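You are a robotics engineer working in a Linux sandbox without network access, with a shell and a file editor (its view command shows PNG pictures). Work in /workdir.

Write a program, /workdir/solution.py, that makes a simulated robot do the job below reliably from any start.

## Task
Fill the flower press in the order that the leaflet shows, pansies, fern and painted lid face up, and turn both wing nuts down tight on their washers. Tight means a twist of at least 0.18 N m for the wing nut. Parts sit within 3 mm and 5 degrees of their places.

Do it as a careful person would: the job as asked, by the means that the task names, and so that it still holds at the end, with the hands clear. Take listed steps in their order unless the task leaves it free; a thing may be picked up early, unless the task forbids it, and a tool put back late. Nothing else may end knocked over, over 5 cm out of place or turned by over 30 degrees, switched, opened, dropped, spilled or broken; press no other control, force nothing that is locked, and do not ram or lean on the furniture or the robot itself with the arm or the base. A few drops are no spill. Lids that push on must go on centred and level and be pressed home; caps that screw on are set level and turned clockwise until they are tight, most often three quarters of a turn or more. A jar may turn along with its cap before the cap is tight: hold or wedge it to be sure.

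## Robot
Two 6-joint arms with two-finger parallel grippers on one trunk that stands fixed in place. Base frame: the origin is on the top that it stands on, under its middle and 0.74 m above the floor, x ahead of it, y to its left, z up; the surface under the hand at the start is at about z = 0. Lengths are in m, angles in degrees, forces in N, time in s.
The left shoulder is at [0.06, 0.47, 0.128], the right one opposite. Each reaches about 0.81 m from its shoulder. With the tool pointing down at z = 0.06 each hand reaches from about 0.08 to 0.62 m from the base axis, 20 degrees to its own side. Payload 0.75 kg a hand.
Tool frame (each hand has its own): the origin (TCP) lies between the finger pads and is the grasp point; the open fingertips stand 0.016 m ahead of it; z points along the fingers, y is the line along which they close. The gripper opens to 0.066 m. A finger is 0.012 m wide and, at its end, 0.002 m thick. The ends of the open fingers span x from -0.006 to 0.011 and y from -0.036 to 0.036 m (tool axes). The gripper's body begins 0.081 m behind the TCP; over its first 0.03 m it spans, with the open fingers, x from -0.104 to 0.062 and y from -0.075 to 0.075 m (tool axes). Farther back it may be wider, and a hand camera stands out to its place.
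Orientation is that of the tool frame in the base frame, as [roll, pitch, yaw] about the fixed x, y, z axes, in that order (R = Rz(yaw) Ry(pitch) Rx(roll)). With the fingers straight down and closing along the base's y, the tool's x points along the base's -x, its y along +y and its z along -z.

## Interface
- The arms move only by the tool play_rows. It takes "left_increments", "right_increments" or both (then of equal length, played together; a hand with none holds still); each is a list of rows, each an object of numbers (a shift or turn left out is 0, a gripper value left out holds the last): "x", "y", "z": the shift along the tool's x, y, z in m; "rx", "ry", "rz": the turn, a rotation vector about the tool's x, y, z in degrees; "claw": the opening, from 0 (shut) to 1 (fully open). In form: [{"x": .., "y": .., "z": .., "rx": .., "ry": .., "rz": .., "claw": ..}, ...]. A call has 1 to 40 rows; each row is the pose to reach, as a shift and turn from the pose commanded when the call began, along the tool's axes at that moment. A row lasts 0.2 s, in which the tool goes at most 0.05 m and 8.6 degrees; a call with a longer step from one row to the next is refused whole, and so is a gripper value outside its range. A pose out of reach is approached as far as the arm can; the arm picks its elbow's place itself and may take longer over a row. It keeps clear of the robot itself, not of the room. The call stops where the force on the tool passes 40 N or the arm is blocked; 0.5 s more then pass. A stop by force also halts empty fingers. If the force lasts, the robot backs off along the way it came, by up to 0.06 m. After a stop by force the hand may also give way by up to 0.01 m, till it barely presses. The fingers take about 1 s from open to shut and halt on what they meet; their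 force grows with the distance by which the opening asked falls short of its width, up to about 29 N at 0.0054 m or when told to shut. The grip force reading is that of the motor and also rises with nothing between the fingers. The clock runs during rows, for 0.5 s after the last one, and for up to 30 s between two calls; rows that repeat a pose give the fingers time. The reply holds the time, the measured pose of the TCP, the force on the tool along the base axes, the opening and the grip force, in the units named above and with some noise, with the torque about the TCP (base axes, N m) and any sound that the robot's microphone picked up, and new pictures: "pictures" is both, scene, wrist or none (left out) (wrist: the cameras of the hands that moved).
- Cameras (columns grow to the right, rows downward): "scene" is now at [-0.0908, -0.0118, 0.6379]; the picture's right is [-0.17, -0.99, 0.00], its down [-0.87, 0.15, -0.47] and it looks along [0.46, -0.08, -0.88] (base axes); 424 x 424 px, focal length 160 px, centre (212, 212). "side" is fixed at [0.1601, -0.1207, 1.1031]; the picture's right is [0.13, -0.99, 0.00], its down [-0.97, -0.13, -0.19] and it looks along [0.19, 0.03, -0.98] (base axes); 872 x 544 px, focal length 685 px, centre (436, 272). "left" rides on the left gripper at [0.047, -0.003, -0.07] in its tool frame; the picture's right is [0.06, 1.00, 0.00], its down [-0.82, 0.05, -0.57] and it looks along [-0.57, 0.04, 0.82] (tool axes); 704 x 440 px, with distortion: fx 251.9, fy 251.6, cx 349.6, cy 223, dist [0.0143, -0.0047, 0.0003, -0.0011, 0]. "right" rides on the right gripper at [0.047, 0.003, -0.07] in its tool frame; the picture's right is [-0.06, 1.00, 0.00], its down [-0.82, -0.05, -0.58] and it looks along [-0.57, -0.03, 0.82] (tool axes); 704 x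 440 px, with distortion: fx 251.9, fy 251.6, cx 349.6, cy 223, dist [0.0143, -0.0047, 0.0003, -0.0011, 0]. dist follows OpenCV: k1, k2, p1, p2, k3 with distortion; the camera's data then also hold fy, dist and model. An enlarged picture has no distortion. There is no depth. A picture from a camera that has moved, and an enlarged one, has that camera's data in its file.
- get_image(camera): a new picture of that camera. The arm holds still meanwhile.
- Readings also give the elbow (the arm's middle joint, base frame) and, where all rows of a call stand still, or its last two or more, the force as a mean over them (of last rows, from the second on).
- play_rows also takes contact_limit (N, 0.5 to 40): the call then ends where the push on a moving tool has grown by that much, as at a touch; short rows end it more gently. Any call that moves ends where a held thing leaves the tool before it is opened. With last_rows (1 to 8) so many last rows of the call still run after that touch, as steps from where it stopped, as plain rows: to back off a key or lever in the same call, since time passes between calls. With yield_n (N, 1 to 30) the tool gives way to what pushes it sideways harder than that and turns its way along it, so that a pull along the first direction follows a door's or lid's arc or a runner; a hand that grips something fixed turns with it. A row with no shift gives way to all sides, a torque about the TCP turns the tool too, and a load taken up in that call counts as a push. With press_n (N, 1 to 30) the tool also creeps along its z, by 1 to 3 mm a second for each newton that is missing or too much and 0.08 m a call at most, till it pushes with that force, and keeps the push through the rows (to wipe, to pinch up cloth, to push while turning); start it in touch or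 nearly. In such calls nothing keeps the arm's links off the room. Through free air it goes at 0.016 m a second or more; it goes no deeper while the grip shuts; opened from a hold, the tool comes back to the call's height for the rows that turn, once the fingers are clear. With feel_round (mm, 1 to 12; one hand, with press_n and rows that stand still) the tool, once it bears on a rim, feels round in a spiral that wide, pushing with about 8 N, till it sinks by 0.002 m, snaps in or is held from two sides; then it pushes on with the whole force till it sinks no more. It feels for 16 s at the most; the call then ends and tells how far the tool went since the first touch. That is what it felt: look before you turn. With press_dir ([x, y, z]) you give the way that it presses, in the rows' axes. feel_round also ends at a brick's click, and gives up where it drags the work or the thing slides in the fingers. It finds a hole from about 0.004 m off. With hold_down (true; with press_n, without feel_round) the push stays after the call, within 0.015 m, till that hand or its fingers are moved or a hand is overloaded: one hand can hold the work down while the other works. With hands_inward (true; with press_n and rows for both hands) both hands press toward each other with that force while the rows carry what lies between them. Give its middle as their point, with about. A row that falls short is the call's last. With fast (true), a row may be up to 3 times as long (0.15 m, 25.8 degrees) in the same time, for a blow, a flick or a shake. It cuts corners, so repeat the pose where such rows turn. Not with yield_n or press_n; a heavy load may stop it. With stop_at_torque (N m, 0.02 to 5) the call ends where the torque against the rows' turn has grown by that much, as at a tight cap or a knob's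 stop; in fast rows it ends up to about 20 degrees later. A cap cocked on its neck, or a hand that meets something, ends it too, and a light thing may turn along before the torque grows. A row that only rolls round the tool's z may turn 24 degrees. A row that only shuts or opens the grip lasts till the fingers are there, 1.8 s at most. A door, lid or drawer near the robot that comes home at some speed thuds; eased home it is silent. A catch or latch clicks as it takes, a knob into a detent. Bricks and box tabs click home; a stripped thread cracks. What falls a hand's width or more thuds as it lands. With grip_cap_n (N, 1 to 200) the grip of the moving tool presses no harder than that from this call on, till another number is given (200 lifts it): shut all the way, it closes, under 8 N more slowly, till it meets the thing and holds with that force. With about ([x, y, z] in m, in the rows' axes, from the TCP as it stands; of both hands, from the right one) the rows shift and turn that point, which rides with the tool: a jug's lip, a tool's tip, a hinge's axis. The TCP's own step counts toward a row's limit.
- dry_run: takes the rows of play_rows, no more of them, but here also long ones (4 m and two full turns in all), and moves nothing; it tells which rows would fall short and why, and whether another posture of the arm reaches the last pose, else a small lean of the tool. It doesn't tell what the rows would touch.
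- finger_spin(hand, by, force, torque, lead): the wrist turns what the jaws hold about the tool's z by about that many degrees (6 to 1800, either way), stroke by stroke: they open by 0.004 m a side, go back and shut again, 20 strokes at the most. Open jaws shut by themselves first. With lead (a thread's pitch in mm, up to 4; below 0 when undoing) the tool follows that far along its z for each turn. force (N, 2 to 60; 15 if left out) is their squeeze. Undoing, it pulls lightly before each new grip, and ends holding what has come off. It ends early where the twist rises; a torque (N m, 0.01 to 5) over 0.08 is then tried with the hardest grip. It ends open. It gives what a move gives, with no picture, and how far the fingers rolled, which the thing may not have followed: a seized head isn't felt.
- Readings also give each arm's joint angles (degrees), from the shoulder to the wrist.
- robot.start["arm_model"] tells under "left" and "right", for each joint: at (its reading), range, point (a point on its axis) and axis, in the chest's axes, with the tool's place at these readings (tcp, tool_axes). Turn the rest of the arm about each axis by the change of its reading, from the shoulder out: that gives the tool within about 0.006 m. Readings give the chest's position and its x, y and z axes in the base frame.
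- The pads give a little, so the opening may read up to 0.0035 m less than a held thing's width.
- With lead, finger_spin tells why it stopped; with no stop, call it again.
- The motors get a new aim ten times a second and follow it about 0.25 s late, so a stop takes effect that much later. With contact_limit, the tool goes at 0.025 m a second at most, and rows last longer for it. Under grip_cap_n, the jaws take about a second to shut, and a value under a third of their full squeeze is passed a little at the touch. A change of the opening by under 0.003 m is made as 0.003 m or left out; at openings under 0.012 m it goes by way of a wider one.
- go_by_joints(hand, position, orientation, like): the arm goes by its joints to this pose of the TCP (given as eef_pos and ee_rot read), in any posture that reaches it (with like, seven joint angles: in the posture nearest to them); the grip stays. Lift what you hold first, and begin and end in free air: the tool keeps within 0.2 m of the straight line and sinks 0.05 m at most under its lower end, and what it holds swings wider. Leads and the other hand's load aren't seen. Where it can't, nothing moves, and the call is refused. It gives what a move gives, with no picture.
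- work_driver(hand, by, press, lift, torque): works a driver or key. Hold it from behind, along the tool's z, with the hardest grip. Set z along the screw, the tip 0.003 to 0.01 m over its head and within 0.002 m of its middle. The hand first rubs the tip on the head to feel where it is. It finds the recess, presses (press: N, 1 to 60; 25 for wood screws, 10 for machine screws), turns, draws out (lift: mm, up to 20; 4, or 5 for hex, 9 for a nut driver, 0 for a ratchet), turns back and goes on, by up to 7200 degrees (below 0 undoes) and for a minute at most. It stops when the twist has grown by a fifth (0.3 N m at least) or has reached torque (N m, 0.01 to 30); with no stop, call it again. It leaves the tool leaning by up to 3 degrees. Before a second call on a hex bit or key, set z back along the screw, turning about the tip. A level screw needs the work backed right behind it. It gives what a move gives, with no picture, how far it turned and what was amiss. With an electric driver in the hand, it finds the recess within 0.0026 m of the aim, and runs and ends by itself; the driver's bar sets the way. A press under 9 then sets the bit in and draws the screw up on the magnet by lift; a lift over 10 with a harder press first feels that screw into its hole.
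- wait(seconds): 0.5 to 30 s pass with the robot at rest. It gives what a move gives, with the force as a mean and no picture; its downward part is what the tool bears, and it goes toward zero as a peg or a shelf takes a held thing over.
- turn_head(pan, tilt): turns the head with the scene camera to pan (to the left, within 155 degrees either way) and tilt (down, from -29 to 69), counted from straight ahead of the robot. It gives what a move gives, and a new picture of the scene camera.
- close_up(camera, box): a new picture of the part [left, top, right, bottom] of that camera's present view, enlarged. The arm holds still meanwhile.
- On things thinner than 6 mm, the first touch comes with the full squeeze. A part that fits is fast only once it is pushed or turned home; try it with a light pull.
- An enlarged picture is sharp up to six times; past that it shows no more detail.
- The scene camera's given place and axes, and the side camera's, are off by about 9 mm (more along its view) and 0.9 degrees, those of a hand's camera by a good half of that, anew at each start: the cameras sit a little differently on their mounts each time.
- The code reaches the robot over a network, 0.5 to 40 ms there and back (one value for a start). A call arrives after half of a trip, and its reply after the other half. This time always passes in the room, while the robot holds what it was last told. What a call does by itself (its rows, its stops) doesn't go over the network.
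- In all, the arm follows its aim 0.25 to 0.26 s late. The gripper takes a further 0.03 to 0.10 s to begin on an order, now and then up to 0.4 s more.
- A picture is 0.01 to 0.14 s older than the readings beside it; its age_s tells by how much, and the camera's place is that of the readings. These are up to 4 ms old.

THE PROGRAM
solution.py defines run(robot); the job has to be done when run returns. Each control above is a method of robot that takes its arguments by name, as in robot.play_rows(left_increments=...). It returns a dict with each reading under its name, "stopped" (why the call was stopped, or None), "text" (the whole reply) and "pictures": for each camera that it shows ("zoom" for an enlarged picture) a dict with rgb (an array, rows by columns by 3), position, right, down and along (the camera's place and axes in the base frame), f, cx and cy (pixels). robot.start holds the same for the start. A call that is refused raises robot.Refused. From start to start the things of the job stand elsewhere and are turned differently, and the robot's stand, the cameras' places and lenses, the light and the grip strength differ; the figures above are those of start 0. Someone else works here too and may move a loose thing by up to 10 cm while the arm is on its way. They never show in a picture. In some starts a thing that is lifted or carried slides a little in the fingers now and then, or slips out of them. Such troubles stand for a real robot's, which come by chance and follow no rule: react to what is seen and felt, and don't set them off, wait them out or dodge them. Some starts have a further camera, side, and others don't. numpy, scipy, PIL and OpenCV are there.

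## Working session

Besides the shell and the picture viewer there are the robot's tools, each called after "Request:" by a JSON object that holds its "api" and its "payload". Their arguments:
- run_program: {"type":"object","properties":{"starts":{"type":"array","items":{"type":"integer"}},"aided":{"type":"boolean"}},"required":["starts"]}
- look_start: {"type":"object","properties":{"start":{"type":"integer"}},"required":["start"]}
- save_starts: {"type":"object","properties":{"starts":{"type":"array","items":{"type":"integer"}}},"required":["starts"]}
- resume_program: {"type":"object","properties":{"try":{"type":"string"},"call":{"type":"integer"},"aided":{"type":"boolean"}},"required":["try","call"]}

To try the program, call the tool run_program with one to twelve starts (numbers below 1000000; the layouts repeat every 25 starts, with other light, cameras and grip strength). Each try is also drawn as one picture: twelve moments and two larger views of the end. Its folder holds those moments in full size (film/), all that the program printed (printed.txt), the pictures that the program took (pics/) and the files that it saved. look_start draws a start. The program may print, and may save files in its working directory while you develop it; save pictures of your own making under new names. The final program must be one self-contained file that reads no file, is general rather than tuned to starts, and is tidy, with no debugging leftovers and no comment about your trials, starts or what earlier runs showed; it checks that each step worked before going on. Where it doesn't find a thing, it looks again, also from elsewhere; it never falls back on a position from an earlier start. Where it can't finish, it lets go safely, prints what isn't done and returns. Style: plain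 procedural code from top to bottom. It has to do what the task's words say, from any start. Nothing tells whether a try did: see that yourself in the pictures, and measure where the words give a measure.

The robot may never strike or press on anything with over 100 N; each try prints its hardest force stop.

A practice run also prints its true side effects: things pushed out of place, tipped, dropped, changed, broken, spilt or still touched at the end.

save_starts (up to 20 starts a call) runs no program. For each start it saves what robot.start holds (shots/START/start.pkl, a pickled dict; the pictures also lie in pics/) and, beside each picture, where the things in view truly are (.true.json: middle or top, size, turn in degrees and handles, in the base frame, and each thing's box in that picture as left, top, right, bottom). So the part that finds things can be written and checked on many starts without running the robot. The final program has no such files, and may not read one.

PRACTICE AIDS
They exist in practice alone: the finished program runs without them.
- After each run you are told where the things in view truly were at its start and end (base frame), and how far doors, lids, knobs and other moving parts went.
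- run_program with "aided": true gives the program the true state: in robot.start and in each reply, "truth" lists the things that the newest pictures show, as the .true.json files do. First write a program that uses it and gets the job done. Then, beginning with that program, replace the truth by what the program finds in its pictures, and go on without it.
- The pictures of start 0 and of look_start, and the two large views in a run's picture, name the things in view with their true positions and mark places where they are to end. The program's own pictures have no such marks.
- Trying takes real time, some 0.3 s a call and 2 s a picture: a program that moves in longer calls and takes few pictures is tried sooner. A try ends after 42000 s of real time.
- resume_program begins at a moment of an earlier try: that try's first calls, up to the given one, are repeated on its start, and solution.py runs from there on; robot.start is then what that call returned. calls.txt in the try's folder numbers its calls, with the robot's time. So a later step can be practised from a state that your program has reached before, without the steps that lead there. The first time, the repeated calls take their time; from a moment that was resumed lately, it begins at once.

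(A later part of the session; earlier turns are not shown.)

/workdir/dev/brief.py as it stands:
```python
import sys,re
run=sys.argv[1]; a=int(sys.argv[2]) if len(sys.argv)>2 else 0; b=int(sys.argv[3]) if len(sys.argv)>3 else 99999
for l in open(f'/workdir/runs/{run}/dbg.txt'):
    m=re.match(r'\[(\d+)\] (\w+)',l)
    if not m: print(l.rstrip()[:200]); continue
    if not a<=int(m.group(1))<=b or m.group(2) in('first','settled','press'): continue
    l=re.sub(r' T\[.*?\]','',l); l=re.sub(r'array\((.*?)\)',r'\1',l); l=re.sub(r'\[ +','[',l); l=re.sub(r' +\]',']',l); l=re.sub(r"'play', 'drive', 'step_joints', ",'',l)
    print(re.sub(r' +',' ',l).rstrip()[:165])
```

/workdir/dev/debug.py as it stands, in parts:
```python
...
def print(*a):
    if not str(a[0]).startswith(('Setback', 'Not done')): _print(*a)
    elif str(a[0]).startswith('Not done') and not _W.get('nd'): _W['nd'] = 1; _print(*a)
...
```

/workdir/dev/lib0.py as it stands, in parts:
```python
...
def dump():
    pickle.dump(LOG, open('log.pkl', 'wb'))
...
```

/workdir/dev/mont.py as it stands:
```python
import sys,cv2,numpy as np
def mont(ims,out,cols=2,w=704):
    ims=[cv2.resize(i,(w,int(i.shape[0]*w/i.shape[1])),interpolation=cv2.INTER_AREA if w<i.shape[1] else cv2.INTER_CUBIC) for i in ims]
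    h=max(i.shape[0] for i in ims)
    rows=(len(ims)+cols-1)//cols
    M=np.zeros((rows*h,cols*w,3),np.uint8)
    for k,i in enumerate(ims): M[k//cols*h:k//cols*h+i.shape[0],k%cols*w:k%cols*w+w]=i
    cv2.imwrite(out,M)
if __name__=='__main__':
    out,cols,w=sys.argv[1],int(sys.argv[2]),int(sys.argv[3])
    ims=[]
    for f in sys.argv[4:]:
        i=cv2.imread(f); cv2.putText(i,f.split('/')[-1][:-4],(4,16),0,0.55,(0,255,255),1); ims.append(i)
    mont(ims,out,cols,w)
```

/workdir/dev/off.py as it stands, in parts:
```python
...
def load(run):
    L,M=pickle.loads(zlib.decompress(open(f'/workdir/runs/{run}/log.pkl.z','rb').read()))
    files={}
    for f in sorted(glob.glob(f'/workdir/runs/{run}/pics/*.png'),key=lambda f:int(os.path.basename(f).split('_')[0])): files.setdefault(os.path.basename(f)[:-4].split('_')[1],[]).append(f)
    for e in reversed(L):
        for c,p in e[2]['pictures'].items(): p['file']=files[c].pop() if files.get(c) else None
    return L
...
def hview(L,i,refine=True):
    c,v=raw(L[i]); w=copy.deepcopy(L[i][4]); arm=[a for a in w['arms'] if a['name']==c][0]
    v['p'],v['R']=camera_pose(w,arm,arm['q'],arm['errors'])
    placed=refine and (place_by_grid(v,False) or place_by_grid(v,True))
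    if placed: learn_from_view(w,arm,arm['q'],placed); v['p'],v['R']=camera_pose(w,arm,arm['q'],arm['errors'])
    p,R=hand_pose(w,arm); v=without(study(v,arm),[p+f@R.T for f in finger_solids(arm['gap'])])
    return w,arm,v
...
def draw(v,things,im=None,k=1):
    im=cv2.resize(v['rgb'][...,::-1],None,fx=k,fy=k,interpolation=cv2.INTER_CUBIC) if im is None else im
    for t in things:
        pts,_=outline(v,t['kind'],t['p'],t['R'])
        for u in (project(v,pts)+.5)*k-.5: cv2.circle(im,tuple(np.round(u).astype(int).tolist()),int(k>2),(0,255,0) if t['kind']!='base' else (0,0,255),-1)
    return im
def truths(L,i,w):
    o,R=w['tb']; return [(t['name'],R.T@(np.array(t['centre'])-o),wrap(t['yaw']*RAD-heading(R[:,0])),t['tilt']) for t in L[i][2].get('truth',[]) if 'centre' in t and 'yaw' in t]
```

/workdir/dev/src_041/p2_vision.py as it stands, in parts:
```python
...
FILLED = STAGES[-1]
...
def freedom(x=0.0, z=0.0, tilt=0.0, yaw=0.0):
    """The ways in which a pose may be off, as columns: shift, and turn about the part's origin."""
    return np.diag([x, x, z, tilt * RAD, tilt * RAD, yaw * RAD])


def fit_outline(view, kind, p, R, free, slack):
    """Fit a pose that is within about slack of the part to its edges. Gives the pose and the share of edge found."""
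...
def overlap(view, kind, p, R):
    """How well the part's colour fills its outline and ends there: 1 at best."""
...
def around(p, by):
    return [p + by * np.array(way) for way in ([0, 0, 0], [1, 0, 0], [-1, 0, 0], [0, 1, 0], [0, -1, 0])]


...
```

```bash
cd /workdir && cat src/p4_task.py; cat dev/build.py; cat dev/m0.py
```

```text
# ---------------------------------------------------------------- the work place

def work_place(w):
    """Where the press is to stand: along the near edge of the board, between the two arms unless it has to make way."""
    return dict(w["press"], p=np.array([-0.145, w["making way"] - w["board"][0][1], MAT]), R=rot_z(np.pi / 2))


def find_press(w):
    """Place the press, with its x axis toward the stud of the left arm."""
    press = w["press"]
    found = in_view(w, press["kind"], w["views"])
    unsure, w["press in doubt"] = "p" not in press or w["press in doubt"], False
    if unsure and not found:
        found = locate(w, press["kind"])
    if found:
        seen = dict(press, p=np.r_[found[0]["p"][:2], MAT], R=rot_z(heading(found[0]["R"][:, 0]) % np.pi))
        if unsure or norm(spine(seen) - spine(press)).max() > 0.008:
            press.update(seen)
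    #D say('press', ['%.2f' % t['score'] for t in found], press['p'] * 1000, '%.1f' % (heading(press['R'][:, 0]) / RAD), trs(w, 'base'))


def is_at_work_place(w):
    press, goal = w["press"], work_place(w)
    ends = [on_press(w, STUD * side, MAT) - goal["p"] - goal["R"] @ [STUD * side, 0, 0] for side in (1, -1)]
    reach = [ease(w, arm, on_press(w, STUD * arm["side"], STUD_TIP + 0.04), tool_down(0)) for arm in w["arms"]]
    return norm(np.array(ends)).max() < 0.03 and min(reach) > 2 * RAD and abs(press["p"][0]) < BOARD[0] - 0.025


def is_in_the_way(w, thing):
    return apart(thing, work_place(w)) < PARTS[thing["kind"]]["width"] / 2 + (0.055 if thing["kind"] == "nut" else 0.036)


def shift_part(w, thing, taker=None):
    """Move a part out of the work place and toward the arm that is to take it; a nut is stood up on the way."""
    arm = taker if taker and best_grip(w, taker, thing)["merit"] > 0.35 else best_arm(w, thing)
    taker, goal = taker or arm, work_place(w)
    take(w, arm, thing)
    rise(w, arm, floor_of(w, thing) + 0.047)
    measure_hold(w, arm, see(w, arm))
    near = goal["p"] + [0.015, 0.22 * taker["side"], 0] if thing["kind"] == "nut" else thing["p"]
    set_aside(w, arm, near, taker, goal if arm is taker else None)


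def is_ready_for(w, arm, thing):
    return not is_lying(thing) and best_grip(w, arm, thing)["merit"] > 0.2


def ready_a_nut(w):
    """Stand one more nut up beside the work place, on the side of the arm that will need it. Gives whether one needed that."""
    takers = [arm for arm in w["arms"] if "nut" not in w["fitted"][arm["side"]]]
    nuts = sorted(in_view(w, "nut", w["views"])[:len(takers)], key=lambda nut: -nut["p"][1])
    #D say('nuts', [('%.2f' % t['score'], middle_of(t)[:2] * 1000, round(tilt_of(t['R']) / RAD)) for t in nuts])
    if len(nuts) < len(takers):
        takers = [max(takers, key=lambda arm: best_grip(w, arm, nut)["merit"]) for nut in nuts]
    waiting = [(nut, arm) for nut, arm in zip(nuts, takers)
               if is_in_the_way(w, nut) or (not is_ready_for(w, arm, nut) and ease_of_taking(w, nut) > 0.35)]
    if waiting:
        shift_part(w, *max(waiting, key=lambda pair: best_grip(w, pair[1], pair[0])["merit"]))
    return bool(waiting)


def move_press(w):
    """Clear the work place and stand the press there."""
    if ready_a_nut(w):
        return
    goal = work_place(w)
    if sample(w["maps"]["room"], (spine(goal)[None, :, :2] - w["maps"]["cells"][0, 0, :2]) / 0.003).min() < 0.03:
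        for kind in dict.fromkeys(LEAFLET + ["washer"]):
            for thing in in_view(w, kind, w["views"]):
                if is_in_the_way(w, thing):
                    return shift_part(w, thing)
    arm = w["arms"][int(w["making way"] < 0)] if w["making way"] else best_arm(w, w["press"])
    w["press in doubt"] = True
    take(w, arm, w["press"])
    lift_clear(w, arm)
    measure_hold(w, arm, see(w, arm))
    options = [tool_pose(arm, goal["p"], goal["R"] @ rot_z(yaw)) for yaw in (0, np.pi)]
    if any(w["fitted"].values()):
        options = [min(options, key=lambda pose: norm(turn_vector(pose[1] @ hand_pose(w, arm)[1].T)))]
    set_down(w, arm, *max(options, key=lambda pose: ease(w, arm, *pose)))
    w["press"], w["making way"] = goal, 0


def is_hemmed_in(w, thing):
    """Whether a part lies too close to the press to be gripped. The press is then to make way, and comes back after it."""
    if ease_of_taking(w, thing) > 0.02 or apart(thing, w["press"]) > 0.07 or floor_of(w, thing) > MAT:
        return False
    offset = middle_of(thing)[1] - work_place(w)["p"][1]
    w["making way"] = -np.sign(offset) * max(0.17 - abs(offset), 0.065)
    return True


# ---------------------------------------------------------------- onto the studs

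def along_press(w, arm):
    """Tool axes that point down, with the camera looking toward the other arm's end of the press."""
    return w["press"]["R"] @ tool_down(np.pi * (arm["side"] > 0))


def seat_of(w, arm, kind):
    """Where a part comes to rest on the press."""
    return on_press(w, 0 if is_plate(kind) else STUD * arm["side"], stack_top(w) + PARTS["washer"]["height"] * (kind == "nut"))


def view_press(w, arm, kind):
    """A picture of the press from above the seat of a part."""
    travel(w, arm, on_press(w, arm["side"] * (OFF_MIDDLE if is_plate(kind) else STUD + 0.02), 0), along_press(w, arm))
    return see(w, arm)


def measure_press(w, arm, view):
    """Place the press by its body and, where a layer is to go on, exactly by its two studs."""
    press = w["press"]
    fits = [fit_outline(view, press["kind"], guess, press["R"], freedom(x=0.004, yaw=3), 0.004) for guess in around(press["p"], 0.005)]
    p, R, share = max(fits, key=lambda fit: fit[2])
    #D say('body %.2f' % share, p * 1000, '%.1f' % (heading(R[:, 0]) / RAD), trs(w, 'base'))
    if press["kind"] != FILLED and share > 0.5:
        # A fit can slide along a stud's shaft, so those that end on its bright tip and agree with the body are preferred.
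        def merit(fit):
            tips = mean_in(view, view["light"], [fit[0] + rim @ fit[1].T for rim in PARTS["studs"]["rims"]])
            return fit[2] + 0.35 * np.nan_to_num(tips) - 35 * min(norm(fit[0] - p), 0.0025)

        free, guesses = freedom(x=0.002, yaw=1), p + block(np.linspace(-0.004, 0.004, 5), (-0.002, 0, 0.002), [0]) @ R.T
        p, R, _ = max((fit_outline(view, "studs", guess, R, free, 0.0015) for guess in guesses), key=merit)
        p, R, share = fit_outline(view, "studs", p, R, free, 0.001)
        #D say('studs %.2f' % share, p * 1000, '%.1f' % (heading(R[:, 0]) / RAD))
    if share < 0.42:
        w["press in doubt"] = True
        raise Setback("the hand's camera does not show the press where it was")
    press.update(p=p, R=R)


def measure_bare_stud(w, arm):
    """Place the arm's stud closely enough for a washer: by its sides, as they show from two directions."""
    press = w["press"]
    for R in (press["R"] @ tool_down(np.pi / 2), along_press(w, arm)):
        stud = on_press(w, STUD * arm["side"], MAT)
        travel(w, arm, stud + R @ [0.07, 0, 0], R)
        other = on_press(w, -STUD * arm["side"], MAT) + disc(0.02, (0.05, 0.09))
        view = without(see(w, arm), placed_solids("washer", *held_pose(w, arm)) + [other])
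        across = rot_z(heading(stud - view["p"]))[:, 1]
        fits = [fit_outline(view, "studs", press["p"] + shift * across, press["R"], freedom(x=0.002), 0.0015) for shift in np.linspace(-0.003, 0.003, 5)]
        p, _, share = max(fits, key=lambda fit: fit[2])
        if share < 0.42:
            raise Setback("the hand's camera does not show the stud")
        press["p"] = press["p"] + across * (across @ (p - press["p"]))
        #D say('studs %.2f' % share, press['p'] * 1000, '%.1f' % (heading(press['R'][:, 0]) / RAD))


def over_studs(w, arm, height):
    """The pose of the tool that has the held part in line with the studs, with its underside at that height."""
    held, R = arm["held"], along_press(w, arm)
    p = np.r_[seat_of(w, arm, held["kind"])[:2], height]
    if held["kind"] == "nut":
        R = turn(np.cross(R @ held["R"][:, 2], UP)) @ R
    if not is_plate(held["kind"]):
        return p - R @ held["p"], R
    return max((tool_pose(arm, p, w["press"]["R"] @ rot_z(yaw)) for yaw in (0, np.pi)), key=lambda pose: pose[1][:, 0] @ R[:, 0])


def bring_over(w, arm):
    """Carry the held part to where the studs show beside it, look, and then line it up just above them."""
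    kind = arm["held"]["kind"]
    p, R = over_studs(w, arm, STUD_TIP + 0.012)
    travel(w, arm, p + R @ ([0.02, 0.047 * arm["side"], 0] if is_plate(kind) else [-0.03, 0, 0]), R)
    view = see(w, arm)
    measure_hold(w, arm, view)
    view = without(view, placed_solids(kind, *held_pose(w, arm)))
    measure_press(w, arm, view)
    if kind == "washer":
        measure_bare_stud(w, arm)
    if kind == "nut":
        w["press"]["p"][:2] += (seated_pose(w, arm, "washer", view)[0] - seat_of(w, arm, "washer"))[:2]
    for _ in range(3):
        travel(w, arm, *over_studs(w, arm, STUD_TIP))
        if measure_hold(w, arm, see(w, arm)) < 0.003:
            if abs(arm["held"]["R"][2, 2]) < np.cos((10 if kind == "washer" else 25) * RAD):
                raise Setback(f"the {kind} sits askew between the fingers")
            p, R = over_studs(w, arm, STUD_TIP - 0.001)
            if settle(w, arm, p, R, 0.007, within=0.0005, lever=0.08 * is_plate(kind), slant=(1.5 if is_plate(kind) else 2.5) * RAD):
                #D say('over', hs(w, arm), held_pose(w, arm)[0] * 1000, '%.1f' % (heading(held_pose(w, arm)[1][:, 0]) / RAD))
                return
    raise Setback(f"the {kind} does not stay in line with the studs")


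def goes_on(w, arm, depth):
    """Dip the held part that far below the tips of the studs. Gives whether it went along without shifting in the fingers."""
    dip(w, arm, over_studs(w, arm, STUD_TIP - depth)[0][2])
    #D say('dipped', hs(w, arm), held_pose(w, arm)[0] * 1000, '%.1f' % (heading(held_pose(w, arm)[1][:, 0]) / RAD))
    return measure_hold(w, arm, see(w, arm)) < 0.0025 and held_pose(w, arm)[0][2] < STUD_TIP - depth + 0.003


def thread_on(w, arm):
    """Pass the held part over the studs and let it go: a layer or washer at its seat, a nut where it meets the thread."""
    kind = arm["held"]["kind"]
    w["in doubt"] = (arm, kind)
    for _ in range(3):
        bring_over(w, arm)
        if (kind != "nut" or goes_on(w, arm, 0.0025)) and goes_on(w, arm, 0.007):
            if kind != "nut":
                p, R = over_studs(w, arm, stack_top(w) + 0.003)
                move(w, arm, np.r_[p[:2], max(p[2], stack_top(w) + 0.001 + TIP)], R, speed=0.04, free=False)
                #D say('slid', hs(w, arm), held_pose(w, arm)[0] * 1000, '%.1f' % (heading(held_pose(w, arm)[1][:, 0]) / RAD))
            return let_go(w, arm)
    raise Setback(f"the {kind} does not go onto the studs")


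def seated_pose(w, arm, kind, view):
    """The pose of a part that should be on the studs, at or near its seat."""
    seat, axes = seat_of(w, arm, kind), w["press"]["R"]
    if kind == "nut":
        guesses = [(seat + z * UP, rot_z(yaw * RAD)) for z in (0.0015, 0.0055) for yaw in range(0, 180, 15)]
        fits = [fit_outline(view, kind, p, R, freedom(0.002, 0.003, 0.5, 10), 0.003) for p, R in guesses]
    else:
        free = freedom(0.003, 0.004, 2, 2) if is_plate(kind) else freedom(0.002, 0.001)
        fits = [fit_outline(view, kind, guess, axes, free, 0.004) for guess in around(seat, 0.003)]
    p, R, share = max(fits, key=lambda fit: fit[2])
    filled = overlap(view, kind, p, R)
    #D say('seated', kind, '%.2f %.2f' % (share, filled), (p - seat) * 1000, R[:2, 2] / RAD, trs(w, kind, near=seat))
    # The first card has the colour of the base, and only its height tells that it is there.
    lowest, highest = -0.002 if w["press"]["kind"] == "base" else -0.004, dict(washer=0.002, nut=0.011).get(kind, 0.004)
    if share + filled > 0.9 and norm((p - seat)[:2]) < 0.006 and lowest < (p - seat)[2] < highest and tilt_of(R) < 2 * RAD:
        return p, R
    raise Setback(f"the {kind} is not seen in its place on the press")


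def check_fitting(w):
    """Look whether the part that was last brought to the press sits on it, and count it if it does."""
    arm, kind = w["in doubt"]
    view = view_press(w, arm, kind)
    w["in doubt"] = None
    if not is_plate(kind):
        measure_press(w, arm, view)
    seated_pose(w, arm, kind, view)
    if is_plate(kind):
        w["press"]["kind"] = STAGES[STAGES.index(w["press"]["kind"]) + 1]
    else:
        w["fitted"][arm["side"]].append(kind)


def add_layer(w):
    found = locate(w, LEAFLET[STAGES.index(w["press"]["kind"])])
    thing = max(found, key=lambda thing: thing["score"] + 0.5 * min(ease_of_taking(w, thing), 0.6))
    arm = best_arm(w, thing)
    take(w, arm, thing)
    thread_on(w, arm)
    check_fitting(w)


def add_to_stud(w, arm, kind):
    """Put a washer or a nut on the arm's stud, or first move it to where that arm can take it."""
    found = locate(w, kind)[:sum(kind not in fitted for fitted in w["fitted"].values())]
    thing = max(found, key=lambda thing: arm["side"] * thing["p"][1] + (floor_of(w, thing) > MAT))
    if is_hemmed_in(w, thing):
        return
    if not is_ready_for(w, arm, thing):
        return shift_part(w, thing, arm)
    take(w, arm, thing)
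    thread_on(w, arm)
    check_fitting(w)


# ---------------------------------------------------------------- turning the nuts

# Height of the grasp point with the fingers beside the wings, and the twist to reach: well over the 0.18 N m asked for.
WING_HEIGHT = 0.0945
TWIST = 0.3


def hold_press(w, arm):
    """Grip the press by the arm's end of its base, leaning out of the other hand's way."""
    set_fingers(w, arm, OPENING)
    measure_press(w, arm, view_press(w, arm, "washer"))
    R = w["press"]["R"] @ tool_down(np.pi * (arm["side"] < 0), -20 * RAD)
    p = on_press(w, 0.075 * arm["side"], MAT + 0.008) - R @ PAD
    travel(w, arm, p, R)
    settle(w, arm, p + 0.06 * UP, R, 0, within=0.0015, tries=4)
    move(w, arm, p, R, speed=0.04)
    set_fingers(w, arm, 0, 20)
    #D say('holding', hs(w, arm))
    if abs(arm["gap"] - PARTS["base"]["width"]) > 0.004:
        raise Setback(f"the fingers shut to {arm['gap'] * 1000:.0f} mm, not on the press")


def straddle_nut(w, arm):
    """Put the open fingers on both sides of the nut's wings. Gives its place and how far it is above its washer."""
    set_fingers(w, arm, 0.05)
    view = view_press(w, arm, "nut")
    measure_press(w, arm, view)
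    p, R = seated_pose(w, arm, "nut", view)
    axes = [tool_down(heading(R[:, 1]) + yaw) for yaw in (0, np.pi)]
    R = min(axes, key=lambda A: wrap(joints_for(w, arm, p, A)[5] - 15 * RAD))
    goal = np.r_[p[:2], WING_HEIGHT] - R @ [0.001, 0, 0]
    travel(w, arm, goal, R)
    settle(w, arm, goal, R, 0, within=0.0008, lever=0)
    #D nutstate(w, arm, 'straddled')
    return goal, p[2] - seat_of(w, arm, "nut")[2]


def stay_at(w, arm, goal):
    """Rolling shakes the arm's joints free of their friction, and the hand may then creep; lead it back."""
    p, R = hand_pose(w, arm)
    if norm(goal - p) > 0.002:
        #D say('drifted', (goal - p) * 1000)
        settle(w, arm, goal, tool_down(heading(-R[:, 0])), 0, within=0.0015, lever=0, tries=3)


def run_down(w, arm, goal, height):
    """Push the wings round with half-shut fingers, half a turn a stroke, until the nut meets its washer."""
    for _ in range(int(height / 0.0005) + 2):
        set_fingers(w, arm, 0.019)
        if roll(w, arm, 120 * RAD - arm["aim"][5], stop_at_torque=0.1):
            break
        set_fingers(w, arm, 0.048)
        roll(w, arm, -222 * RAD)
        stay_at(w, arm, goal)
    #D nutstate(w, arm, 'run down')


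def twist_tight(w, arm, goal):
    """Grip the nut by its hub and turn it in small steps. Gives whether the twist, less the wrist's friction, got high enough."""
    def twist_after(angle):
        stopped = roll(w, arm, angle, step=5 * RAD, stop_at_torque=TWIST + 0.15)
        return stopped, arm["torque"][2]

    roll(w, arm, -9 * RAD)
    friction = np.mean([twist_after(3 * RAD)[1] for _ in range(3)])
    stay_at(w, arm, goal)
    set_fingers(w, arm, 0)
    #D nutstate(w, arm, 'hub friction %.2f' % friction)
    twists = [0]
    while arm["aim"][5] < 160 * RAD and abs(arm["gap"] - 2 * HUB) < 0.004:
        stopped, twist = twist_after(10 * RAD)
        twists.append(twist - friction)
        if stopped or min(twists[-2:]) > TWIST:
            #D nutstate(w, arm, 'twisted %s' % np.round(twists, 2).tolist())
            return not stopped or "torque" in stopped
    #D nutstate(w, arm, 'not tight %s' % np.round(twists, 2).tolist())
    return False


def screw_down(w, arm):
    helper = next(other for other in w["arms"] if other is not arm)
    hold_press(w, helper)
    tight = False
    for _ in range(8):
        goal, height = straddle_nut(w, arm)
        if height > 0.001:
            run_down(w, arm, goal, height)
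        else:
            tight = twist_tight(w, arm, goal)
        let_go(w, arm)
        fix_command(w, arm)
        if tight:
            break
    park(w, arm)
    let_go(w, helper)
    if not tight:
        raise Setback("the nut does not turn down tight")
    w["fitted"][arm["side"]].append("twist")


# ---------------------------------------------------------------- the job

def left_to_do(w):
    """The steps that remain, in their order, each with its words, its function and that function's further arguments."""
    steps = [(f"put on layer {n + 1} ({kind})", add_layer, ()) for n, kind in enumerate(LEAFLET)][STAGES.index(w["press"]["kind"]):]
    for arm in w["arms"]:
        if "washer" not in w["fitted"][arm["side"]]:
            steps.append((f"put on the {arm['name']} washer", add_to_stud, (arm, "washer")))
    for arm in w["arms"]:
        if "nut" not in w["fitted"][arm["side"]]:
            steps.append((f"put on the {arm['name']} wing nut", add_to_stud, (arm, "nut")))
        if "twist" not in w["fitted"][arm["side"]]:
            steps.append((f"tighten the {arm['name']} wing nut", screw_down, (arm,)))
    if w["fitted"][1].count("twist") < 2:
        steps.append(("make sure that the left wing nut has stayed tight", screw_down, (w["arms"][0],)))
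    return steps


def free_hands(w):
    """After a setback, put back what is held and draw both hands clear."""
    for arm in sorted(w["arms"], key=lambda arm: -hand_pose(w, arm)[0][2]):
        if arm["held"] and arm["gap"] > arm["held"]["gap"] - 0.004:
            try:
                lift_clear(w, arm)
                fix_command(w, arm)
                put_back(w, arm)
                w["in doubt"] = None
            except Setback as setback:
                print(f"Setback: {setback}.")
        let_go(w, arm)
        fix_command(w, arm)


def next_step(w):
    get_bearings(w)
    survey(w)
    find_press(w)
    if w["in doubt"]:
        check_fitting(w)
    elif not is_at_work_place(w):
        move_press(w)
    else:
        _, step, arguments = left_to_do(w)[0]
        step(w, *arguments)


def make_world(robot):
    """All that is known of the robot and the job, in one dictionary."""
    return {"robot": robot, "arms": [make_arm(robot.start, name) for name in ("left", "right")], "board": (np.zeros(3), np.eye(3)),
            "press": dict(kind="base"), "fitted": {1: [], -1: []}, "in doubt": None, "press in doubt": False, "missed": [], "making way": 0,
            "head poses": [(-8, 55), (-20, 45), (4, 62)]}


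def do_job(w):
    shaken, idle = False, 0
    while left_to_do(w) and idle < 24:
        remaining = len(left_to_do(w))
        try:
            if shaken:
                free_hands(w)
            shaken = False
            next_step(w)
        except (Setback, w["robot"].Refused) as setback:
            print(f"Setback: {setback}.")
            #D say('SETBACK', setback); w['setbacks'] = w.get('setbacks', 0) + 1
            shaken = True
        idle = 0 if len(left_to_do(w)) < remaining else idle + 1
        #D if not shaken: mark(w, left_to_do(w)[0][0] if left_to_do(w) else 'end')
        #D if w.get('setbacks', 0) >= _MAXSET: break
    try:
        if shaken:
            free_hands(w)
        for arm in w["arms"]:
            park(w, arm)
    except (Setback, w["robot"].Refused) as setback:
        print(f"Setback: {setback}.")
    for words, _, _ in left_to_do(w):
        print(f"Not done: {words}.")


def run(robot):
    do_job(make_world(robot))
"""build.py main.py [run_folder call]  -> development solution.py"""
import sys,glob,pickle,zlib,base64
src=''.join(open(f).read() for f in sorted(glob.glob('/workdir/src/p*.py')))
src=src.replace('#D ','')
state,base='',0
if len(sys.argv)>2:
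    base=int(sys.argv[3]); M=pickle.loads(zlib.decompress(open(f'/workdir/runs/{sys.argv[2]}/log.pkl.z','rb').read()))[1]
    state=base64.b64encode(zlib.compress(M[base])).decode()
open('/workdir/solution.py','w').write(src+open('/workdir/dev/debug.py').read()+''.join(open('/workdir/dev/'+f).read() for f in sys.argv[1].split('+'))+f'\n_BASE={base}\n_STATE={state!r}\n')
```

```bash
cd /workdir && cat dev/off.py | head -80; cat dev/pv.py; cat dev/debug.py; cat dev/m0.py; python3 dev/brief.py 045_start169 918 1300 | cut -c1-200 | head -70
```

```text
"""offline helpers"""
import sys,glob,pickle,zlib,json,os,time,copy
sys.path.insert(0,'/workdir/dev')
exec(''.join(open(f).read() for f in sorted(glob.glob('/workdir/src/p*.py'))))
from mont import mont
np.set_printoptions(precision=1,suppress=True,linewidth=200)
def load(run):
    L,M=pickle.loads(zlib.decompress(open(f'/workdir/runs/{run}/log.pkl.z','rb').read()))
    files={}
    for f in sorted(glob.glob(f'/workdir/runs/{run}/pics/*.png'),key=lambda f:int(os.path.basename(f).split('_')[0])): files.setdefault(os.path.basename(f)[:-4].split('_')[1],[]).append(f)
    for e in reversed(L):
        for c,p in e[2]['pictures'].items(): p['file']=files[c].pop() if files.get(c) else None
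    return L
def raw(e):
    c,p=list(e[2]['pictures'].items())[0]
    return c,make_view(dict(p,rgb=cv2.imread(p['file'])[...,::-1]))
def hview(L,i,refine=True):
    c,v=raw(L[i]); w=copy.deepcopy(L[i][4]); arm=[a for a in w['arms'] if a['name']==c][0]
    v['p'],v['R']=camera_pose(w,arm,arm['q'],arm['errors'])
    placed=refine and (place_by_grid(v,False) or place_by_grid(v,True))
    if placed: learn_from_view(w,arm,arm['q'],placed); v['p'],v['R']=camera_pose(w,arm,arm['q'],arm['errors'])
    p,R=hand_pose(w,arm); v=without(study(v,arm),[p+f@R.T for f in finger_solids(arm['gap'])])
    return w,arm,v
def board_frame(s):
    T={(t['name'],tuple(t['centre'])):t for f in glob.glob(f'/workdir/shots/{s%25}/pics/*.true.json') for t in json.load(open(f))['things'] if 'centre' in t}.values()
    Ls=np.array(sorted([t['centre'][:2] for t in T if t['name'][:4] in('corr','felt','fern','pans','pain')],key=lambda c:c[1]))
    R=rot_z(-np.arctan(np.polyfit(Ls[:,1],Ls[:,0],1)[0]))
    return np.r_[Ls.mean(0),0]-R[:,0]*0.02,R,list(T)
def rect(v,c,half,res,R=np.eye(3)):
    a,b=np.meshgrid(np.arange(-half,half,res),np.arange(half,-half,-res))
    q=project(v,c+a[...,None]*R[:,0]+b[...,None]*R[:,1]).astype(np.float32)
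    return cv2.remap(v['rgb'],q[...,0],q[...,1],cv2.INTER_CUBIC)[...,::-1].copy()

def zview(L,i):
    c,v=raw(L[i]); return study(dict(v,**L[i][4]['head']),{})
def draw(v,things,im=None,k=1):
    im=cv2.resize(v['rgb'][...,::-1],None,fx=k,fy=k,interpolation=cv2.INTER_CUBIC) if im is None else im
    for t in things:
        pts,_=outline(v,t['kind'],t['p'],t['R'])
        for u in (project(v,pts)+.5)*k-.5: cv2.circle(im,tuple(np.round(u).astype(int).tolist()),int(k>2),(0,255,0) if t['kind']!='base' else (0,0,255),-1)
    return im
def truths(L,i,w):
    o,R=w['tb']; return [(t['name'],R.T@(np.array(t['centre'])-o),wrap(t['yaw']*RAD-heading(R[:,0])),t['tilt']) for t in L[i][2].get('truth',[]) if 'centre' in t and 'yaw' in t]
"""pv.py run base cols width i1 i2 ... : pictures by call number"""
exec(open('dev/off.py').read())
L=load(sys.argv[1]); base=int(sys.argv[2]); ims=[]
for i in sys.argv[5:]:
    k=int(i)-base
    while not L[k][2]['pictures']: k-=1
    im=raw(L[k])[1]['rgb'][...,::-1].copy(); cv2.putText(im,str(k+base),(4,18),0,0.6,(0,255,255),2); ims.append(im)
mont(ims,'pics/a1.png',int(sys.argv[3]),int(sys.argv[4]))

# ======== development wrapper (not part of the final program)
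import pickle as _pk, copy as _cp, base64 as _b64, zlib as _zl, traceback as _tb, sys as _sys, time as _time
np.set_printoptions(precision=1, suppress=True, linewidth=200)
_LOG = []; _W = {}; _MARK = {}; _TXT = []; _MAXSET = 12
class _Rob:
    def __init__(s, r):
        s._r = r; s.start = r.start; s.Refused = r.Refused; s.truth = r.start.get('truth'); s.last = r.start
        s._keep('start', {}, r.start)
    def _keep(s, name, kw, rep):
        q = dict(rep); q['pictures'] = {c: {k: v for k, v in p.items() if k != 'rgb'} for c, p in rep.get('pictures', {}).items()}
        f = _sys._getframe(); st = []
        while f and len(st) < 12:
            st.append(f.f_code.co_name); f = f.f_back
        ws = _W.get('w')
        snap = _cp.deepcopy({k: v for k, v in ws.items() if k not in ('robot', 'head', 'maps', 'views')}) if ws and q['pictures'] else None
        if snap and 'head' in ws: snap['head'] = {k: ws['head'][k] for k in 'pR'}
        _LOG.append((name, kw, q, st[2:], snap))
    def __getattr__(s, name):
        def call(**kw):
            rep = getattr(s._r, name)(**kw); s._keep(name, kw, rep)
            if rep.get('truth') and rep.get('pictures'): s.truth = rep['truth']
            if 'time_s' in rep: s.last = rep
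            if rep.get('stopped'): say('STOPPED', _LOG[-1][3][:5], rep['stopped'][:90])
            if rep.get('sound'): say('SOUND', rep['sound'])
            return rep
        return call
def mark(w, name):
    take_readings(w, w['robot'].wait(seconds=0.5))
    n = len(_LOG) - 1 + _BASE
    _MARK[n] = _pk.dumps({k: (dict(v, rgb=v['rgb'] * 0) if k == 'head' else v) for k, v in w.items() if k not in ('robot', 'views', 'maps')})
    say('MARK next:', name, 't=%.0f cpu=%.0f' % (w['robot'].last['time_s'], _time.process_time()))
def say(*a): _TXT.append('[%d] ' % (len(_LOG) - 1 + _BASE) + ' '.join(map(str, a)))
def run(robot):
    r = _Rob(robot)
    try:
        if _STATE:
            w = _pk.loads(_zl.decompress(_b64.b64decode(_STATE))); w.setdefault('making way', 0); w['robot'] = r; w['setbacks'] = 0
        else:
            w = make_world(r)
        _W['w'] = w
        if r.truth: true_board(w)
        main(w, bool(_STATE))
    except Exception:
        print(_tb.format_exc()[-900:]); say(_tb.format_exc())
    finally:
        print('calls', len(_LOG), 'cpu %.0f' % _time.process_time(), 'setbacks', _W['w'].get('setbacks', 0))
        open('dbg.txt', 'w').write('\n'.join(_TXT) + '\n')
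        open('log.pkl.z', 'wb').write(_zl.compress(_pk.dumps((_LOG, _MARK))))
def main(w, resumed): do_job(w)
_print = print
def print(*a):
    if not str(a[0]).startswith(('Setback', 'Not done')): _print(*a)
    elif str(a[0]).startswith('Not done') and not _W.get('nd'): _W['nd'] = 1; _print(*a)
def true_board(w):
    if 'tb' not in w:
        T = w['robot'].start['truth']
        ys = {'felt': (0.408, -0.156), 'corr': (0.324, 0.156, -0.408), 'fern': (0.24,), 'pans': (-0.24,), 'pain': (-0.324,)}
        b = [t for t in T if 'project board' in t['name']][0]
        A, B = [], []
        for t in T:
            if t['name'][:4] in ys and 'centre' in t:
                y = min(ys[t['name'][:4]], key=lambda y: abs(y - t['centre'][1] + b['centre'][1]))
                A.append(y); B.append(t['centre'][:2])
        c = np.polyfit(A, np.array(B), 1)
        R = rot_z(np.arctan2(-c[0, 0], c[0, 1]))
        w['tb'] = (np.r_[c[1], 0] - 0.02 * R[:, 0], R)
    return w['tb']
def tru(w, name, fresh=None):
    if not w['robot'].truth: return []
    name = 'press base' if name in STAGES else dict(pansies='pansy', nut='wing nut', lid='press lid', card='corr').get(name, name)
    if fresh: w['robot'].get_image(camera=fresh)
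    o, R = true_board(w)
    return [(R.T @ (np.array(t['centre']) - o), wrap(t['yaw'] * RAD - heading(R[:, 0])), t['tilt']) for t in w['robot'].truth if name in t['name'] and 'centre' in t and 'yaw' in t]
def trs(w, name, fresh=None, near=None):
    T = tru(w, name, fresh)
    if near is not None: T = sorted(T, key=lambda t: norm(t[0] - near))[:1]
    return '| ' + ' '.join('%s y%.0f t%s' % (p * 1000, y / RAD, t) for p, y, t in T)
def hs(w, a):
    p, R = hand_pose(w, a); r = w['robot'].last; n = a['name']
    return '%s p%s yaw%.1f z%s gap%.1f gf%.1f F%s T%s' % (n[0], p * 1000, heading(-R[:, 0]) / RAD, R[:2, 2] / RAD, r[n + '_finger_gap'] * 1000, r[n + '_grip_force'], np.array(r[n + '_wrist_force']), r[n + '_ft_torque'])
def nutstate(w, a, label):
    r = w['robot']; r.truth = r.last.get('truth') or r.truth
    say(label, hs(w, a), 'q5 %.0f' % (a['q'][5] / RAD), trs(w, 'nut', near=hand_pose(w, a)[0]), trs(w, 'base'))

[918] hold 0.89 moved 6.3 [-0.3 0.1 21.3] z [3.6 0.] at [-143.8 -22.5 93.1] tilt [0. -3.3] | [-143.8 -25.2 99.] y-68 t1
[918] body 0.93 [-145.1 24.2 13.] 89.8 | [-144.2 24.8 50.] y-91 t0
[922] studs 0.83 [-145.1 25. 13.] 89.8
[925] studs 0.85 [-143.9 25. 13.] 89.8
[928] hold 0.83 moved 2.3 [-1. 0. 22.6] z [7.8 0.] at [-143.5 -55.1 99.5] tilt [-0.2 -7.9] | [-143.1 -59.2 107.] y-68 t1
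[929] over r p[-144.2 -55.4 115.7] yaw89.7 z[-0.4 -0.6] gap21.4 gf20.8 F[-1.6 -1.8 -2.] [-144.4 -54.6 93.1] -90.5
[930] dipped r p[-144.4 -55.4 103.5] yaw90.0 z[-1. -1.9] gap21.4 gf19.8 F[-0.1 -1.1 5.6] [-144.8 -55.1 80.9] -90.2
[932] hold 0.87 moved 1.6 [-0.2 -0. 21.5] z [8.9 0.] at [-144.6 -55.8 81.8] tilt [0.9 -7.] | [-144.1 -58.2 89.] y-68 t2
[933] slid r p[-144.1 -54.8 103.2] yaw90.1 z[0.3 1.1] gap21.4 gf20.6 F[3.5 6.3 8.8] [-143.9 -54.2 81.8] -89.9
[938] body 0.79 [-144.9 31.7 13.] 89.7 | [-144.2 24.8 50.] y-91 t0
[938] seated washer 0.15 0.21 [-0.9 -1.7 0.2] [0. 0.] | [-162.4 -86. 15.] y-112 t180
[938] SETBACK the washer is not seen in its place on the press
[947] located washer [('0.94', [-166.6, -86.9])]
[951] closer washer 0.93 [-162.7 -86.1 14.5] tilt 0 roll 0 | [-162.4 -86. 15.] y-112 t180
[956] closer washer 0.91 [-162.9 -86. 14.5] tilt 0 roll 0 | [-162.4 -86. 15.] y-112 t180
[961] gripped r p[-162.3 -83.4 29.7] yaw60.3 z[-0.1 -0.2] gap22.7 gf19.7 F[0.6 3.4 0.2] miss [-0.9 0.1 0.7] merit 0.08660254037844387
[965] hold 0.90 moved 1.0 [1.8 0. 17.4] z [0.2 0.] at [-142.8 -28.3 99.5] tilt [0.2 -0.] | [-142.8 -28.2 102.] y-81 t180
[965] body 0.86 [-142.3 24.3 13.] 91.7 | [-142.2 24.7 50.] y-89 t0
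[968] studs 0.88 [-142.3 24.7 13.] 91.7
[971] studs 0.85 [-143.4 24.7 13.] 91.7
[974] hold 0.85 moved 0.5 [2.3 0.1 17.1] z [0.2 0.] at [-141.2 -56.9 101.5] tilt [-0.2 -0.2] | [-141.1 -57.3 104.] y-80 t180
[977] over r p[-141. -51.9 111.5] yaw91.7 z[-0. 0.] gap22.7 gf19.5 F[0. -1. -1.6] [-140.9 -54.2 94.4] 30.8
[978] dipped r p[-140.7 -52.8 96.9] yaw91.7 z[-0.6 -1.8] gap22.4 gf20.2 F[-0.9 -3.1 1.6] [-140.8 -55.6 79.9] 30.8
[980] hold 0.89 moved 0.3 [2.4 0. 16.9] z [0.2 -0.] at [-140.8 -55.8 80.] tilt [0.6 1.7] | [-141.1 -56.3 82.] y-80 t178
[981] slid r p[-141.7 -52.9 88.] yaw91.8 z[-0.2 -0.5] gap22.4 gf19.9 F[4.2 10.9 -0.7] [-141.7 -55.4 71.1] 30.9
[986] body 0.85 [-142.1 25.9 13.] 91.7 | [-142.2 24.7 50.] y-90 t0
[986] seated washer 0.91 0.95 [-1.9 -1.2 -0.5] [0. 0.] | [-142.1 -55.3 71.] y-79 t180
[987] MARK next: put on the left wing nut t=1670 cpu=164
[992] located nut [('0.82', [-131.3, 241.1]), ('0.80', [-133.1, -144.7])]
[996] closer nut 0.83 [-131. 242.1 22.9] tilt 0 roll 0 | [-130.9 241.6 23.] y87 t0
[1001] closer nut 0.89 [-131. 242.2 22.9] tilt 0 roll 0 | [-130.9 241.6 23.] y87 t0
[1005] gripped l p[-131.3 245. 30.5] yaw86.9 z[-0.3 0.1] gap13.1 gf24.0 F[2.3 -2.9 0.1] miss [-0.5 -0.1 0.5] merit 0
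[1010] hold 0.88 moved 0.9 [3.1 0.1 17.5] z [1.2 0.6] at [-144.4 77.3 102.2] tilt [0.6 1.1] | [-144.7 77.8 112.] y-88 t1
[1010] body 0.91 [-142.4 25.2 13.] 91.5 | [-142.2 24.7 50.] y-90 t0
[1010] seated washer 0.95 0.95 [1.7 -0.5 -0.3] [0. 0.] | [-142.4 104.8 71.] y1 t0
[1013] hold 0.91 moved 0.2 [3.2 0. 17.4] z [1. 0.6] at [-142.5 104.8 100.6] tilt [-0.2 -0.1] | [-142.4 104.8 111.] y-88 t1
[1016] over l p[-142.5 100.6 110.] yaw-88.2 z[1. -0.1] gap13.1 gf24.4 F[0.6 -2.4 -0.7] [-142.3 103.8 92.6] 2.3
[1017] dipped l p[-143. 101.6 101.5] yaw-88.3 z[0.4 1.2] gap13.1 gf24.1 F[-2.7 2.7 2.] [-143. 105.2 84.1] 2.2
[1019] hold 0.92 moved 0.1 [3.2 0.1 17.5] z [1.1 0.5] at [-143. 105.3 84.] tilt [0.1 -0.] | [-143.4 104.8 94.] y-88 t1
[1020] dipped l p[-143.1 102.1 97.5] yaw-88.3 z[0.2 1.7] gap13.1 gf24.3 F[-1.5 1.7 2.7] [-143. 105.8 80.2] 2.2
[1022] hold 0.92 moved 0.4 [3.2 0.1 17.3] z [1.7 0.2] at [-143.2 105.8 80.3] tilt [-0.1 0.1] | [-143.4 105.8 90.] y-88 t1
[1027] body 0.94 [-142. 24.3 13.] 91.2 | [-142.2 24.7 50.] y-90 t0
[1027] seated nut 0.99 0.75 [0.4 0.6 5.8] [-0. 0.] | [-143.4 104.8 89.] y-88 t0
[1028] MARK next: tighten the left wing nut t=1739 cpu=174
[1037] body 0.86 [-142.1 25.9 13.] 91.6 | [-142.2 24.7 50.] y-90 t0
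[1042] holding r p[-140. -58.4 33.6] yaw-88.3 z[-0.7 19.3] gap53.8 gf17.0 F[-0.7 -0.7 0.4]
[1046] body 0.89 [-141.7 24.5 13.] 91.8 | [-141.2 25.7 50.] y-89 t0
[1046] seated nut 0.98 0.75 [1. -0.1 4.4] [0. 0.] | [-143.4 105.8 89.] y-88 t0
[1051] straddled l p[-142.9 105. 94.7] yaw93.0 z[0.3 0.] gap49.9 gf0.1 F[1.4 -2.2 -1.6] q5 -159 | [-143.4 105.8 89.] y-88 t0 | [-141.2 25.7 50.] y-89 t0
[1071] drifted [-0.2 -0.3 -2.]
[1075] drifted [0. 0.1 -2.9]
[1079] drifted [-0.3 0. -3.5]
[1092] run down l p[-143.2 105.3 95.1] yaw35.4 z[0.2 0.2] gap48.3 gf0.0 F[0.3 -2.6 -0.1] q5 -102 | [-141.4 105.7 84.] y-149 t0 | [-140.2 25.7 50.] y-90 t0
[1099] body 0.91 [-140.2 24.7 13.] 91.4 | [-140.2 25.7 50.] y-90 t0
[1099] seated nut 0.90 0.69 [1.1 1. 0.6] [0. 0.1] | [-141.4 105.7 84.] y-149 t0
[1101] straddled l p[-139.9 106.5 94.6] yaw30.5 z[0.3 -0.1] gap50.2 gf0.1 F[-1.9 5.7 -2.3] q5 -96 | [-141.4 105.7 84.] y-149 t0 | [-140.2 25.7 50.] y-90 t0
[1106] hub friction 0.03 l p[-140.3 106.1 95.1] yaw30.8 z[0.1 -0.2] gap12.8 gf27.7 F[2.1 -5.1 1.8] q5 -96 | [-140.4 105.7 84.] y-149 t0 | [-140.2 25.7 50.] y-90 t0
[1132] not tight [0.0, 0.06, 0.06, 0.05, -0.01, 0.02, 0.05, 0.05, -0.0, 0.01, -0.0, 0.05, 0.03, 0.04, 0.01, 0.03, 0.02, 0.08, 0.05, -0.0, 0.03, 0.06, 0.04, 0.08, 0.0
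[1139] body 0.89 [-140.3 24.6 13.] 91.3 | [-140.2 25.7 50.] y-90 t0
[1139] seated nut 0.87 0.72 [1. 1.5 0.7] [0.1 0.1] | [-141.4 105.7 83.] y-49 t0
[1141] straddled l p[-140.1 105.3 94.4] yaw-48.4 z[0.1 0.1] gap49.9 gf0.0 F[1.3 -2. -0.7] q5 -17 | [-141.4 105.7 83.] y-49 t0 | [-140.2 25.7 50.] y-90 t0
[1146] hub friction 0.03 l p[-140.6 105.2 94.6] yaw-48.4 z[0. 0.1] gap12.8 gf28.2 F[-1.2 4.4 -0.4] q5 -17 | [-141.4 105.7 83.] y-49 t0 | [-140.2 25.7 50.] y-90 t0
[1164] not tight [0.0, 0.08, 0.11, 0.09, 0.08, 0.09, 0.08, 0.05, 0.12, 0.12, 0.14, 0.12, 0.22, 0.21, 0.23, 0.22, 0.25, 0.25, 0.23] l p[-138.6 105.9 94.5] yaw133.2 z[
[1171] body 0.91 [-139. 24. 13.] 91.0 | [-139.2 24.7 50.] y-90 t0
[1171] seated nut 0.87 0.68 [1.3 1.1 -0.] [0. 0.1] | [-139.4 104.7 83.] y166 t0
[1173] straddled l p[-138. 104.7 94.1] yaw-13.0 z[0.1 0.2] gap49.6 gf0.1 F[1.9 -3.9 -0.1] q5 -53 | [-139.4 104.7 83.] y166 t0 | [-139.2 24.7 50.] y-90 t0
[1178] hub friction 0.01 l p[-138.2 104.3 94.3] yaw-13.2 z[0. 0.1] gap12.8 gf27.9 F[1.8 -2.8 0.8] q5 -52 | [-139.4 104.7 83.] y166 t0 | [-139.2 24.7 50.] y-90 t0
[1183] twisted [0.0, 0.09, 0.08, 0.3, 0.31, 0.34] l p[-138.2 103.5 94.5] yaw-61.6 z[0. -0.1] gap12.8 gf27.6 F[-1.5 4.1 -0.2] q5 -4 | [-139.4 105.7 83.] y152 t0 | [-1
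[1191] MARK next: put on the right wing nut t=2020 cpu=179
[1195] located nut [('0.82', [-133.3, -144.7])]
```

```bash
cd /workdir && cat > dev/t80.py <<'E'
exec(open('dev/off.py').read())
L=load('045_start169'); ims=[]
for i in (602,751,938,986):
    k=i
    while not L[k][2]['pictures']: k-=1
    w,arm,v=hview(L,k)
    press=w['press']; p0=press['p'].copy()
    fits=[fit_outline(v,press['kind'],g,press['R'],freedom(x=0.004,yaw=3),0.004) for g in around(press['p'],0.005)]
    print(i,p0*1000,[( (f[0]*1000).round(1).tolist(),round(f[2],2)) for f in fits])
    p,R,s=max(fits,key=lambda f:f[2])
    ims.append(draw(v,[dict(kind=press['kind'],p=p,R=R)],k=1))
mont(ims,'pics/a1.png',2,800)
E
python3 dev/t80.py
```

```text
602 [-143.9   26.3   13. ] [([-145.0, 27.2, 13.0], np.float32(0.77)), ([-138.4, 27.2, 13.0], np.float32(0.16)), ([-145.0, 27.1, 13.0], np.float32(0.78)), ([-145.0, 32.4, 13.0], np.float32(0.78)), ([-145.0, 23.6, 13.0], np.float32(0.67))]
751 [-143.9   25.7   13. ] [([-144.8, 26.3, 13.0], np.float32(0.76)), ([-139.4, 26.3, 13.0], np.float32(0.19)), ([-150.8, 26.3, 13.0], np.float32(0.25)), ([-144.8, 31.7, 13.0], np.float32(0.76)), ([-144.8, 23.1, 13.0], np.float32(0.69))]
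938 [-143.9   25.    13. ] [([-144.9, 26.3, 13.0], np.float32(0.76)), ([-138.6, 26.3, 13.0], np.float32(0.16)), ([-145.0, 26.3, 13.0], np.float32(0.75)), ([-144.9, 31.7, 13.0], np.float32(0.79)), ([-145.0, 22.8, 13.0], np.float32(0.7))]
986 [-143.4   24.7   13. ] [([-142.1, 25.9, 13.0], np.float32(0.85)), ([-142.1, 25.9, 13.0], np.float32(0.84)), ([-149.5, 25.9, 13.0], np.float32(0.26)), ([-142.2, 31.4, 13.0], np.float32(0.78)), ([-142.0, 23.5, 13.0], np.float32(0.73))]
```

View /workdir/pics/a1.png

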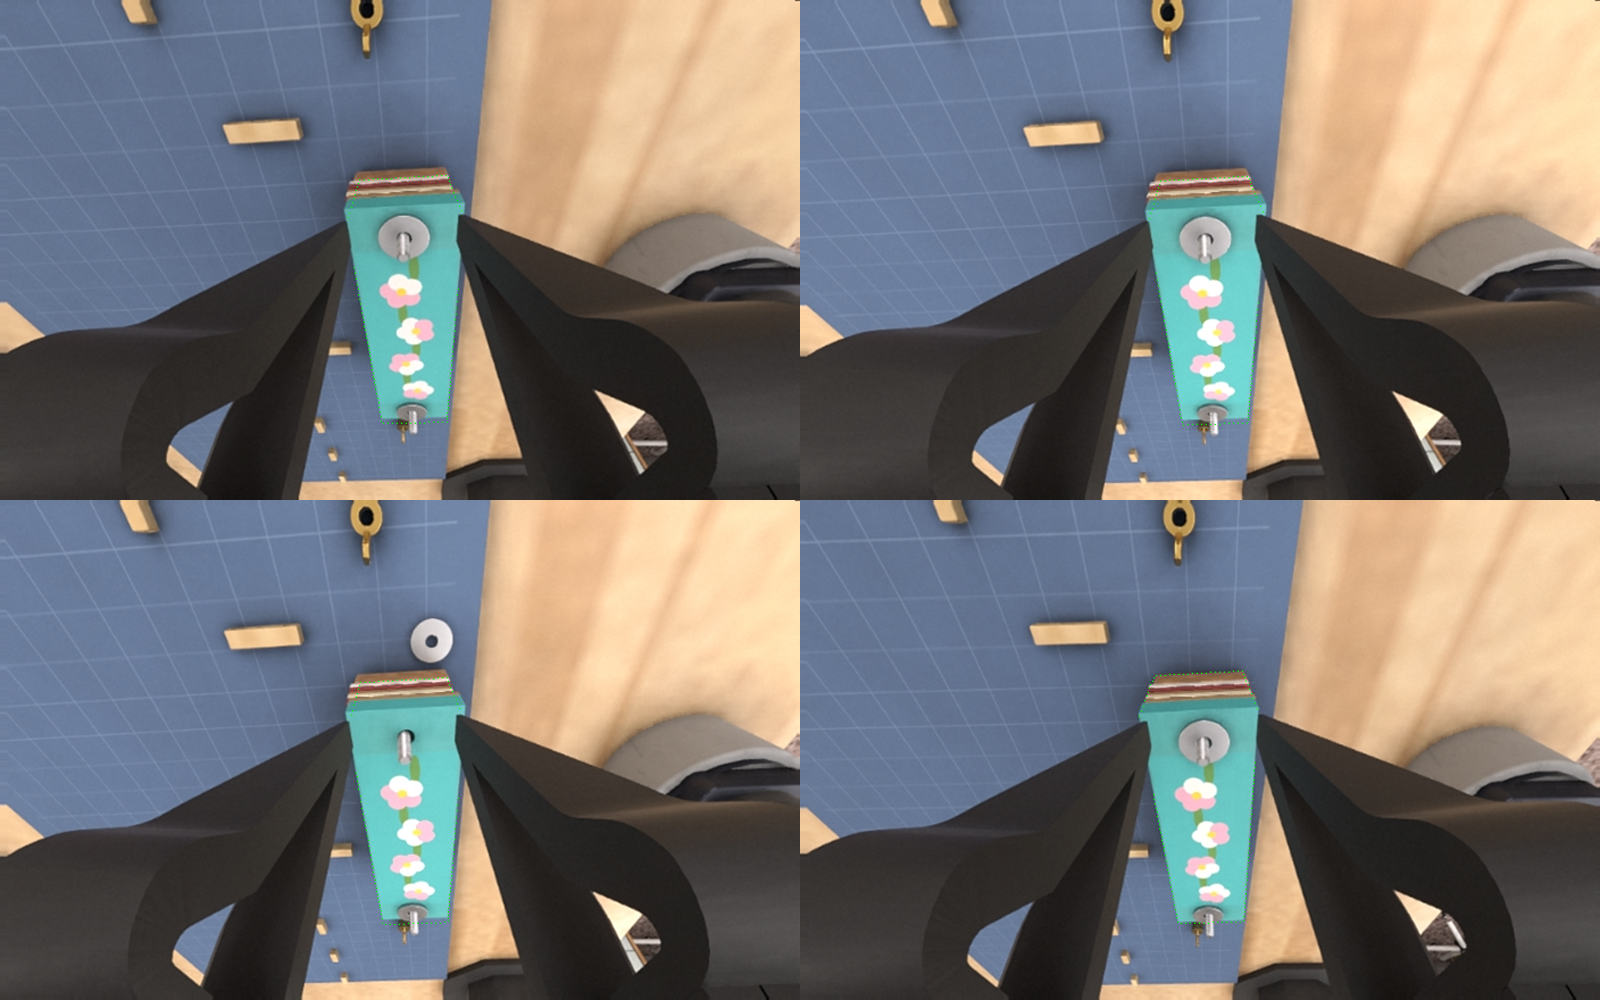

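```bash
cd /workdir && cat > dev/t81.py <<'E'
exec(open('dev/off.py').read())
rows=[]
for run in sorted(os.path.basename(d) for d in glob.glob('runs/045_*')):
    L=load(run)
    for k,e in enumerate(L):
        if e[0]=='get_image' and 'view_press' in e[3] and e[4] and e[4]['press']['kind']==FILLED:
            w,arm,v=hview(L,k)
            press=w['press']
            T=[t for t in truths(L,k,w) if 'press base' in t[0]]
            if not T: continue
            fits=[fit_outline(v,press['kind'],g,press['R'],freedom(x=0.004,yaw=3),0.004) for g in around(press['p'],0.005)]
            rows.append((run,k,T[0][1][:2],press['p'][:2].copy(),[(f[0][:2],f[2],overlap(v,press['kind'],f[0],f[1])) for f in fits]))
    print(run,len(rows),flush=True)
pickle.dump(rows,open('dev/t81.pkl','wb'))
E
timeout 560 python3 dev/t81.py
```

```text
045_start101 13
045_start107 26
045_start110 41
045_start114 53
045_start129 67
045_start160 79
045_start169 97
045_start170 111
045_start173 125
045_start174 137
045_start177 150
045_start178 167
```

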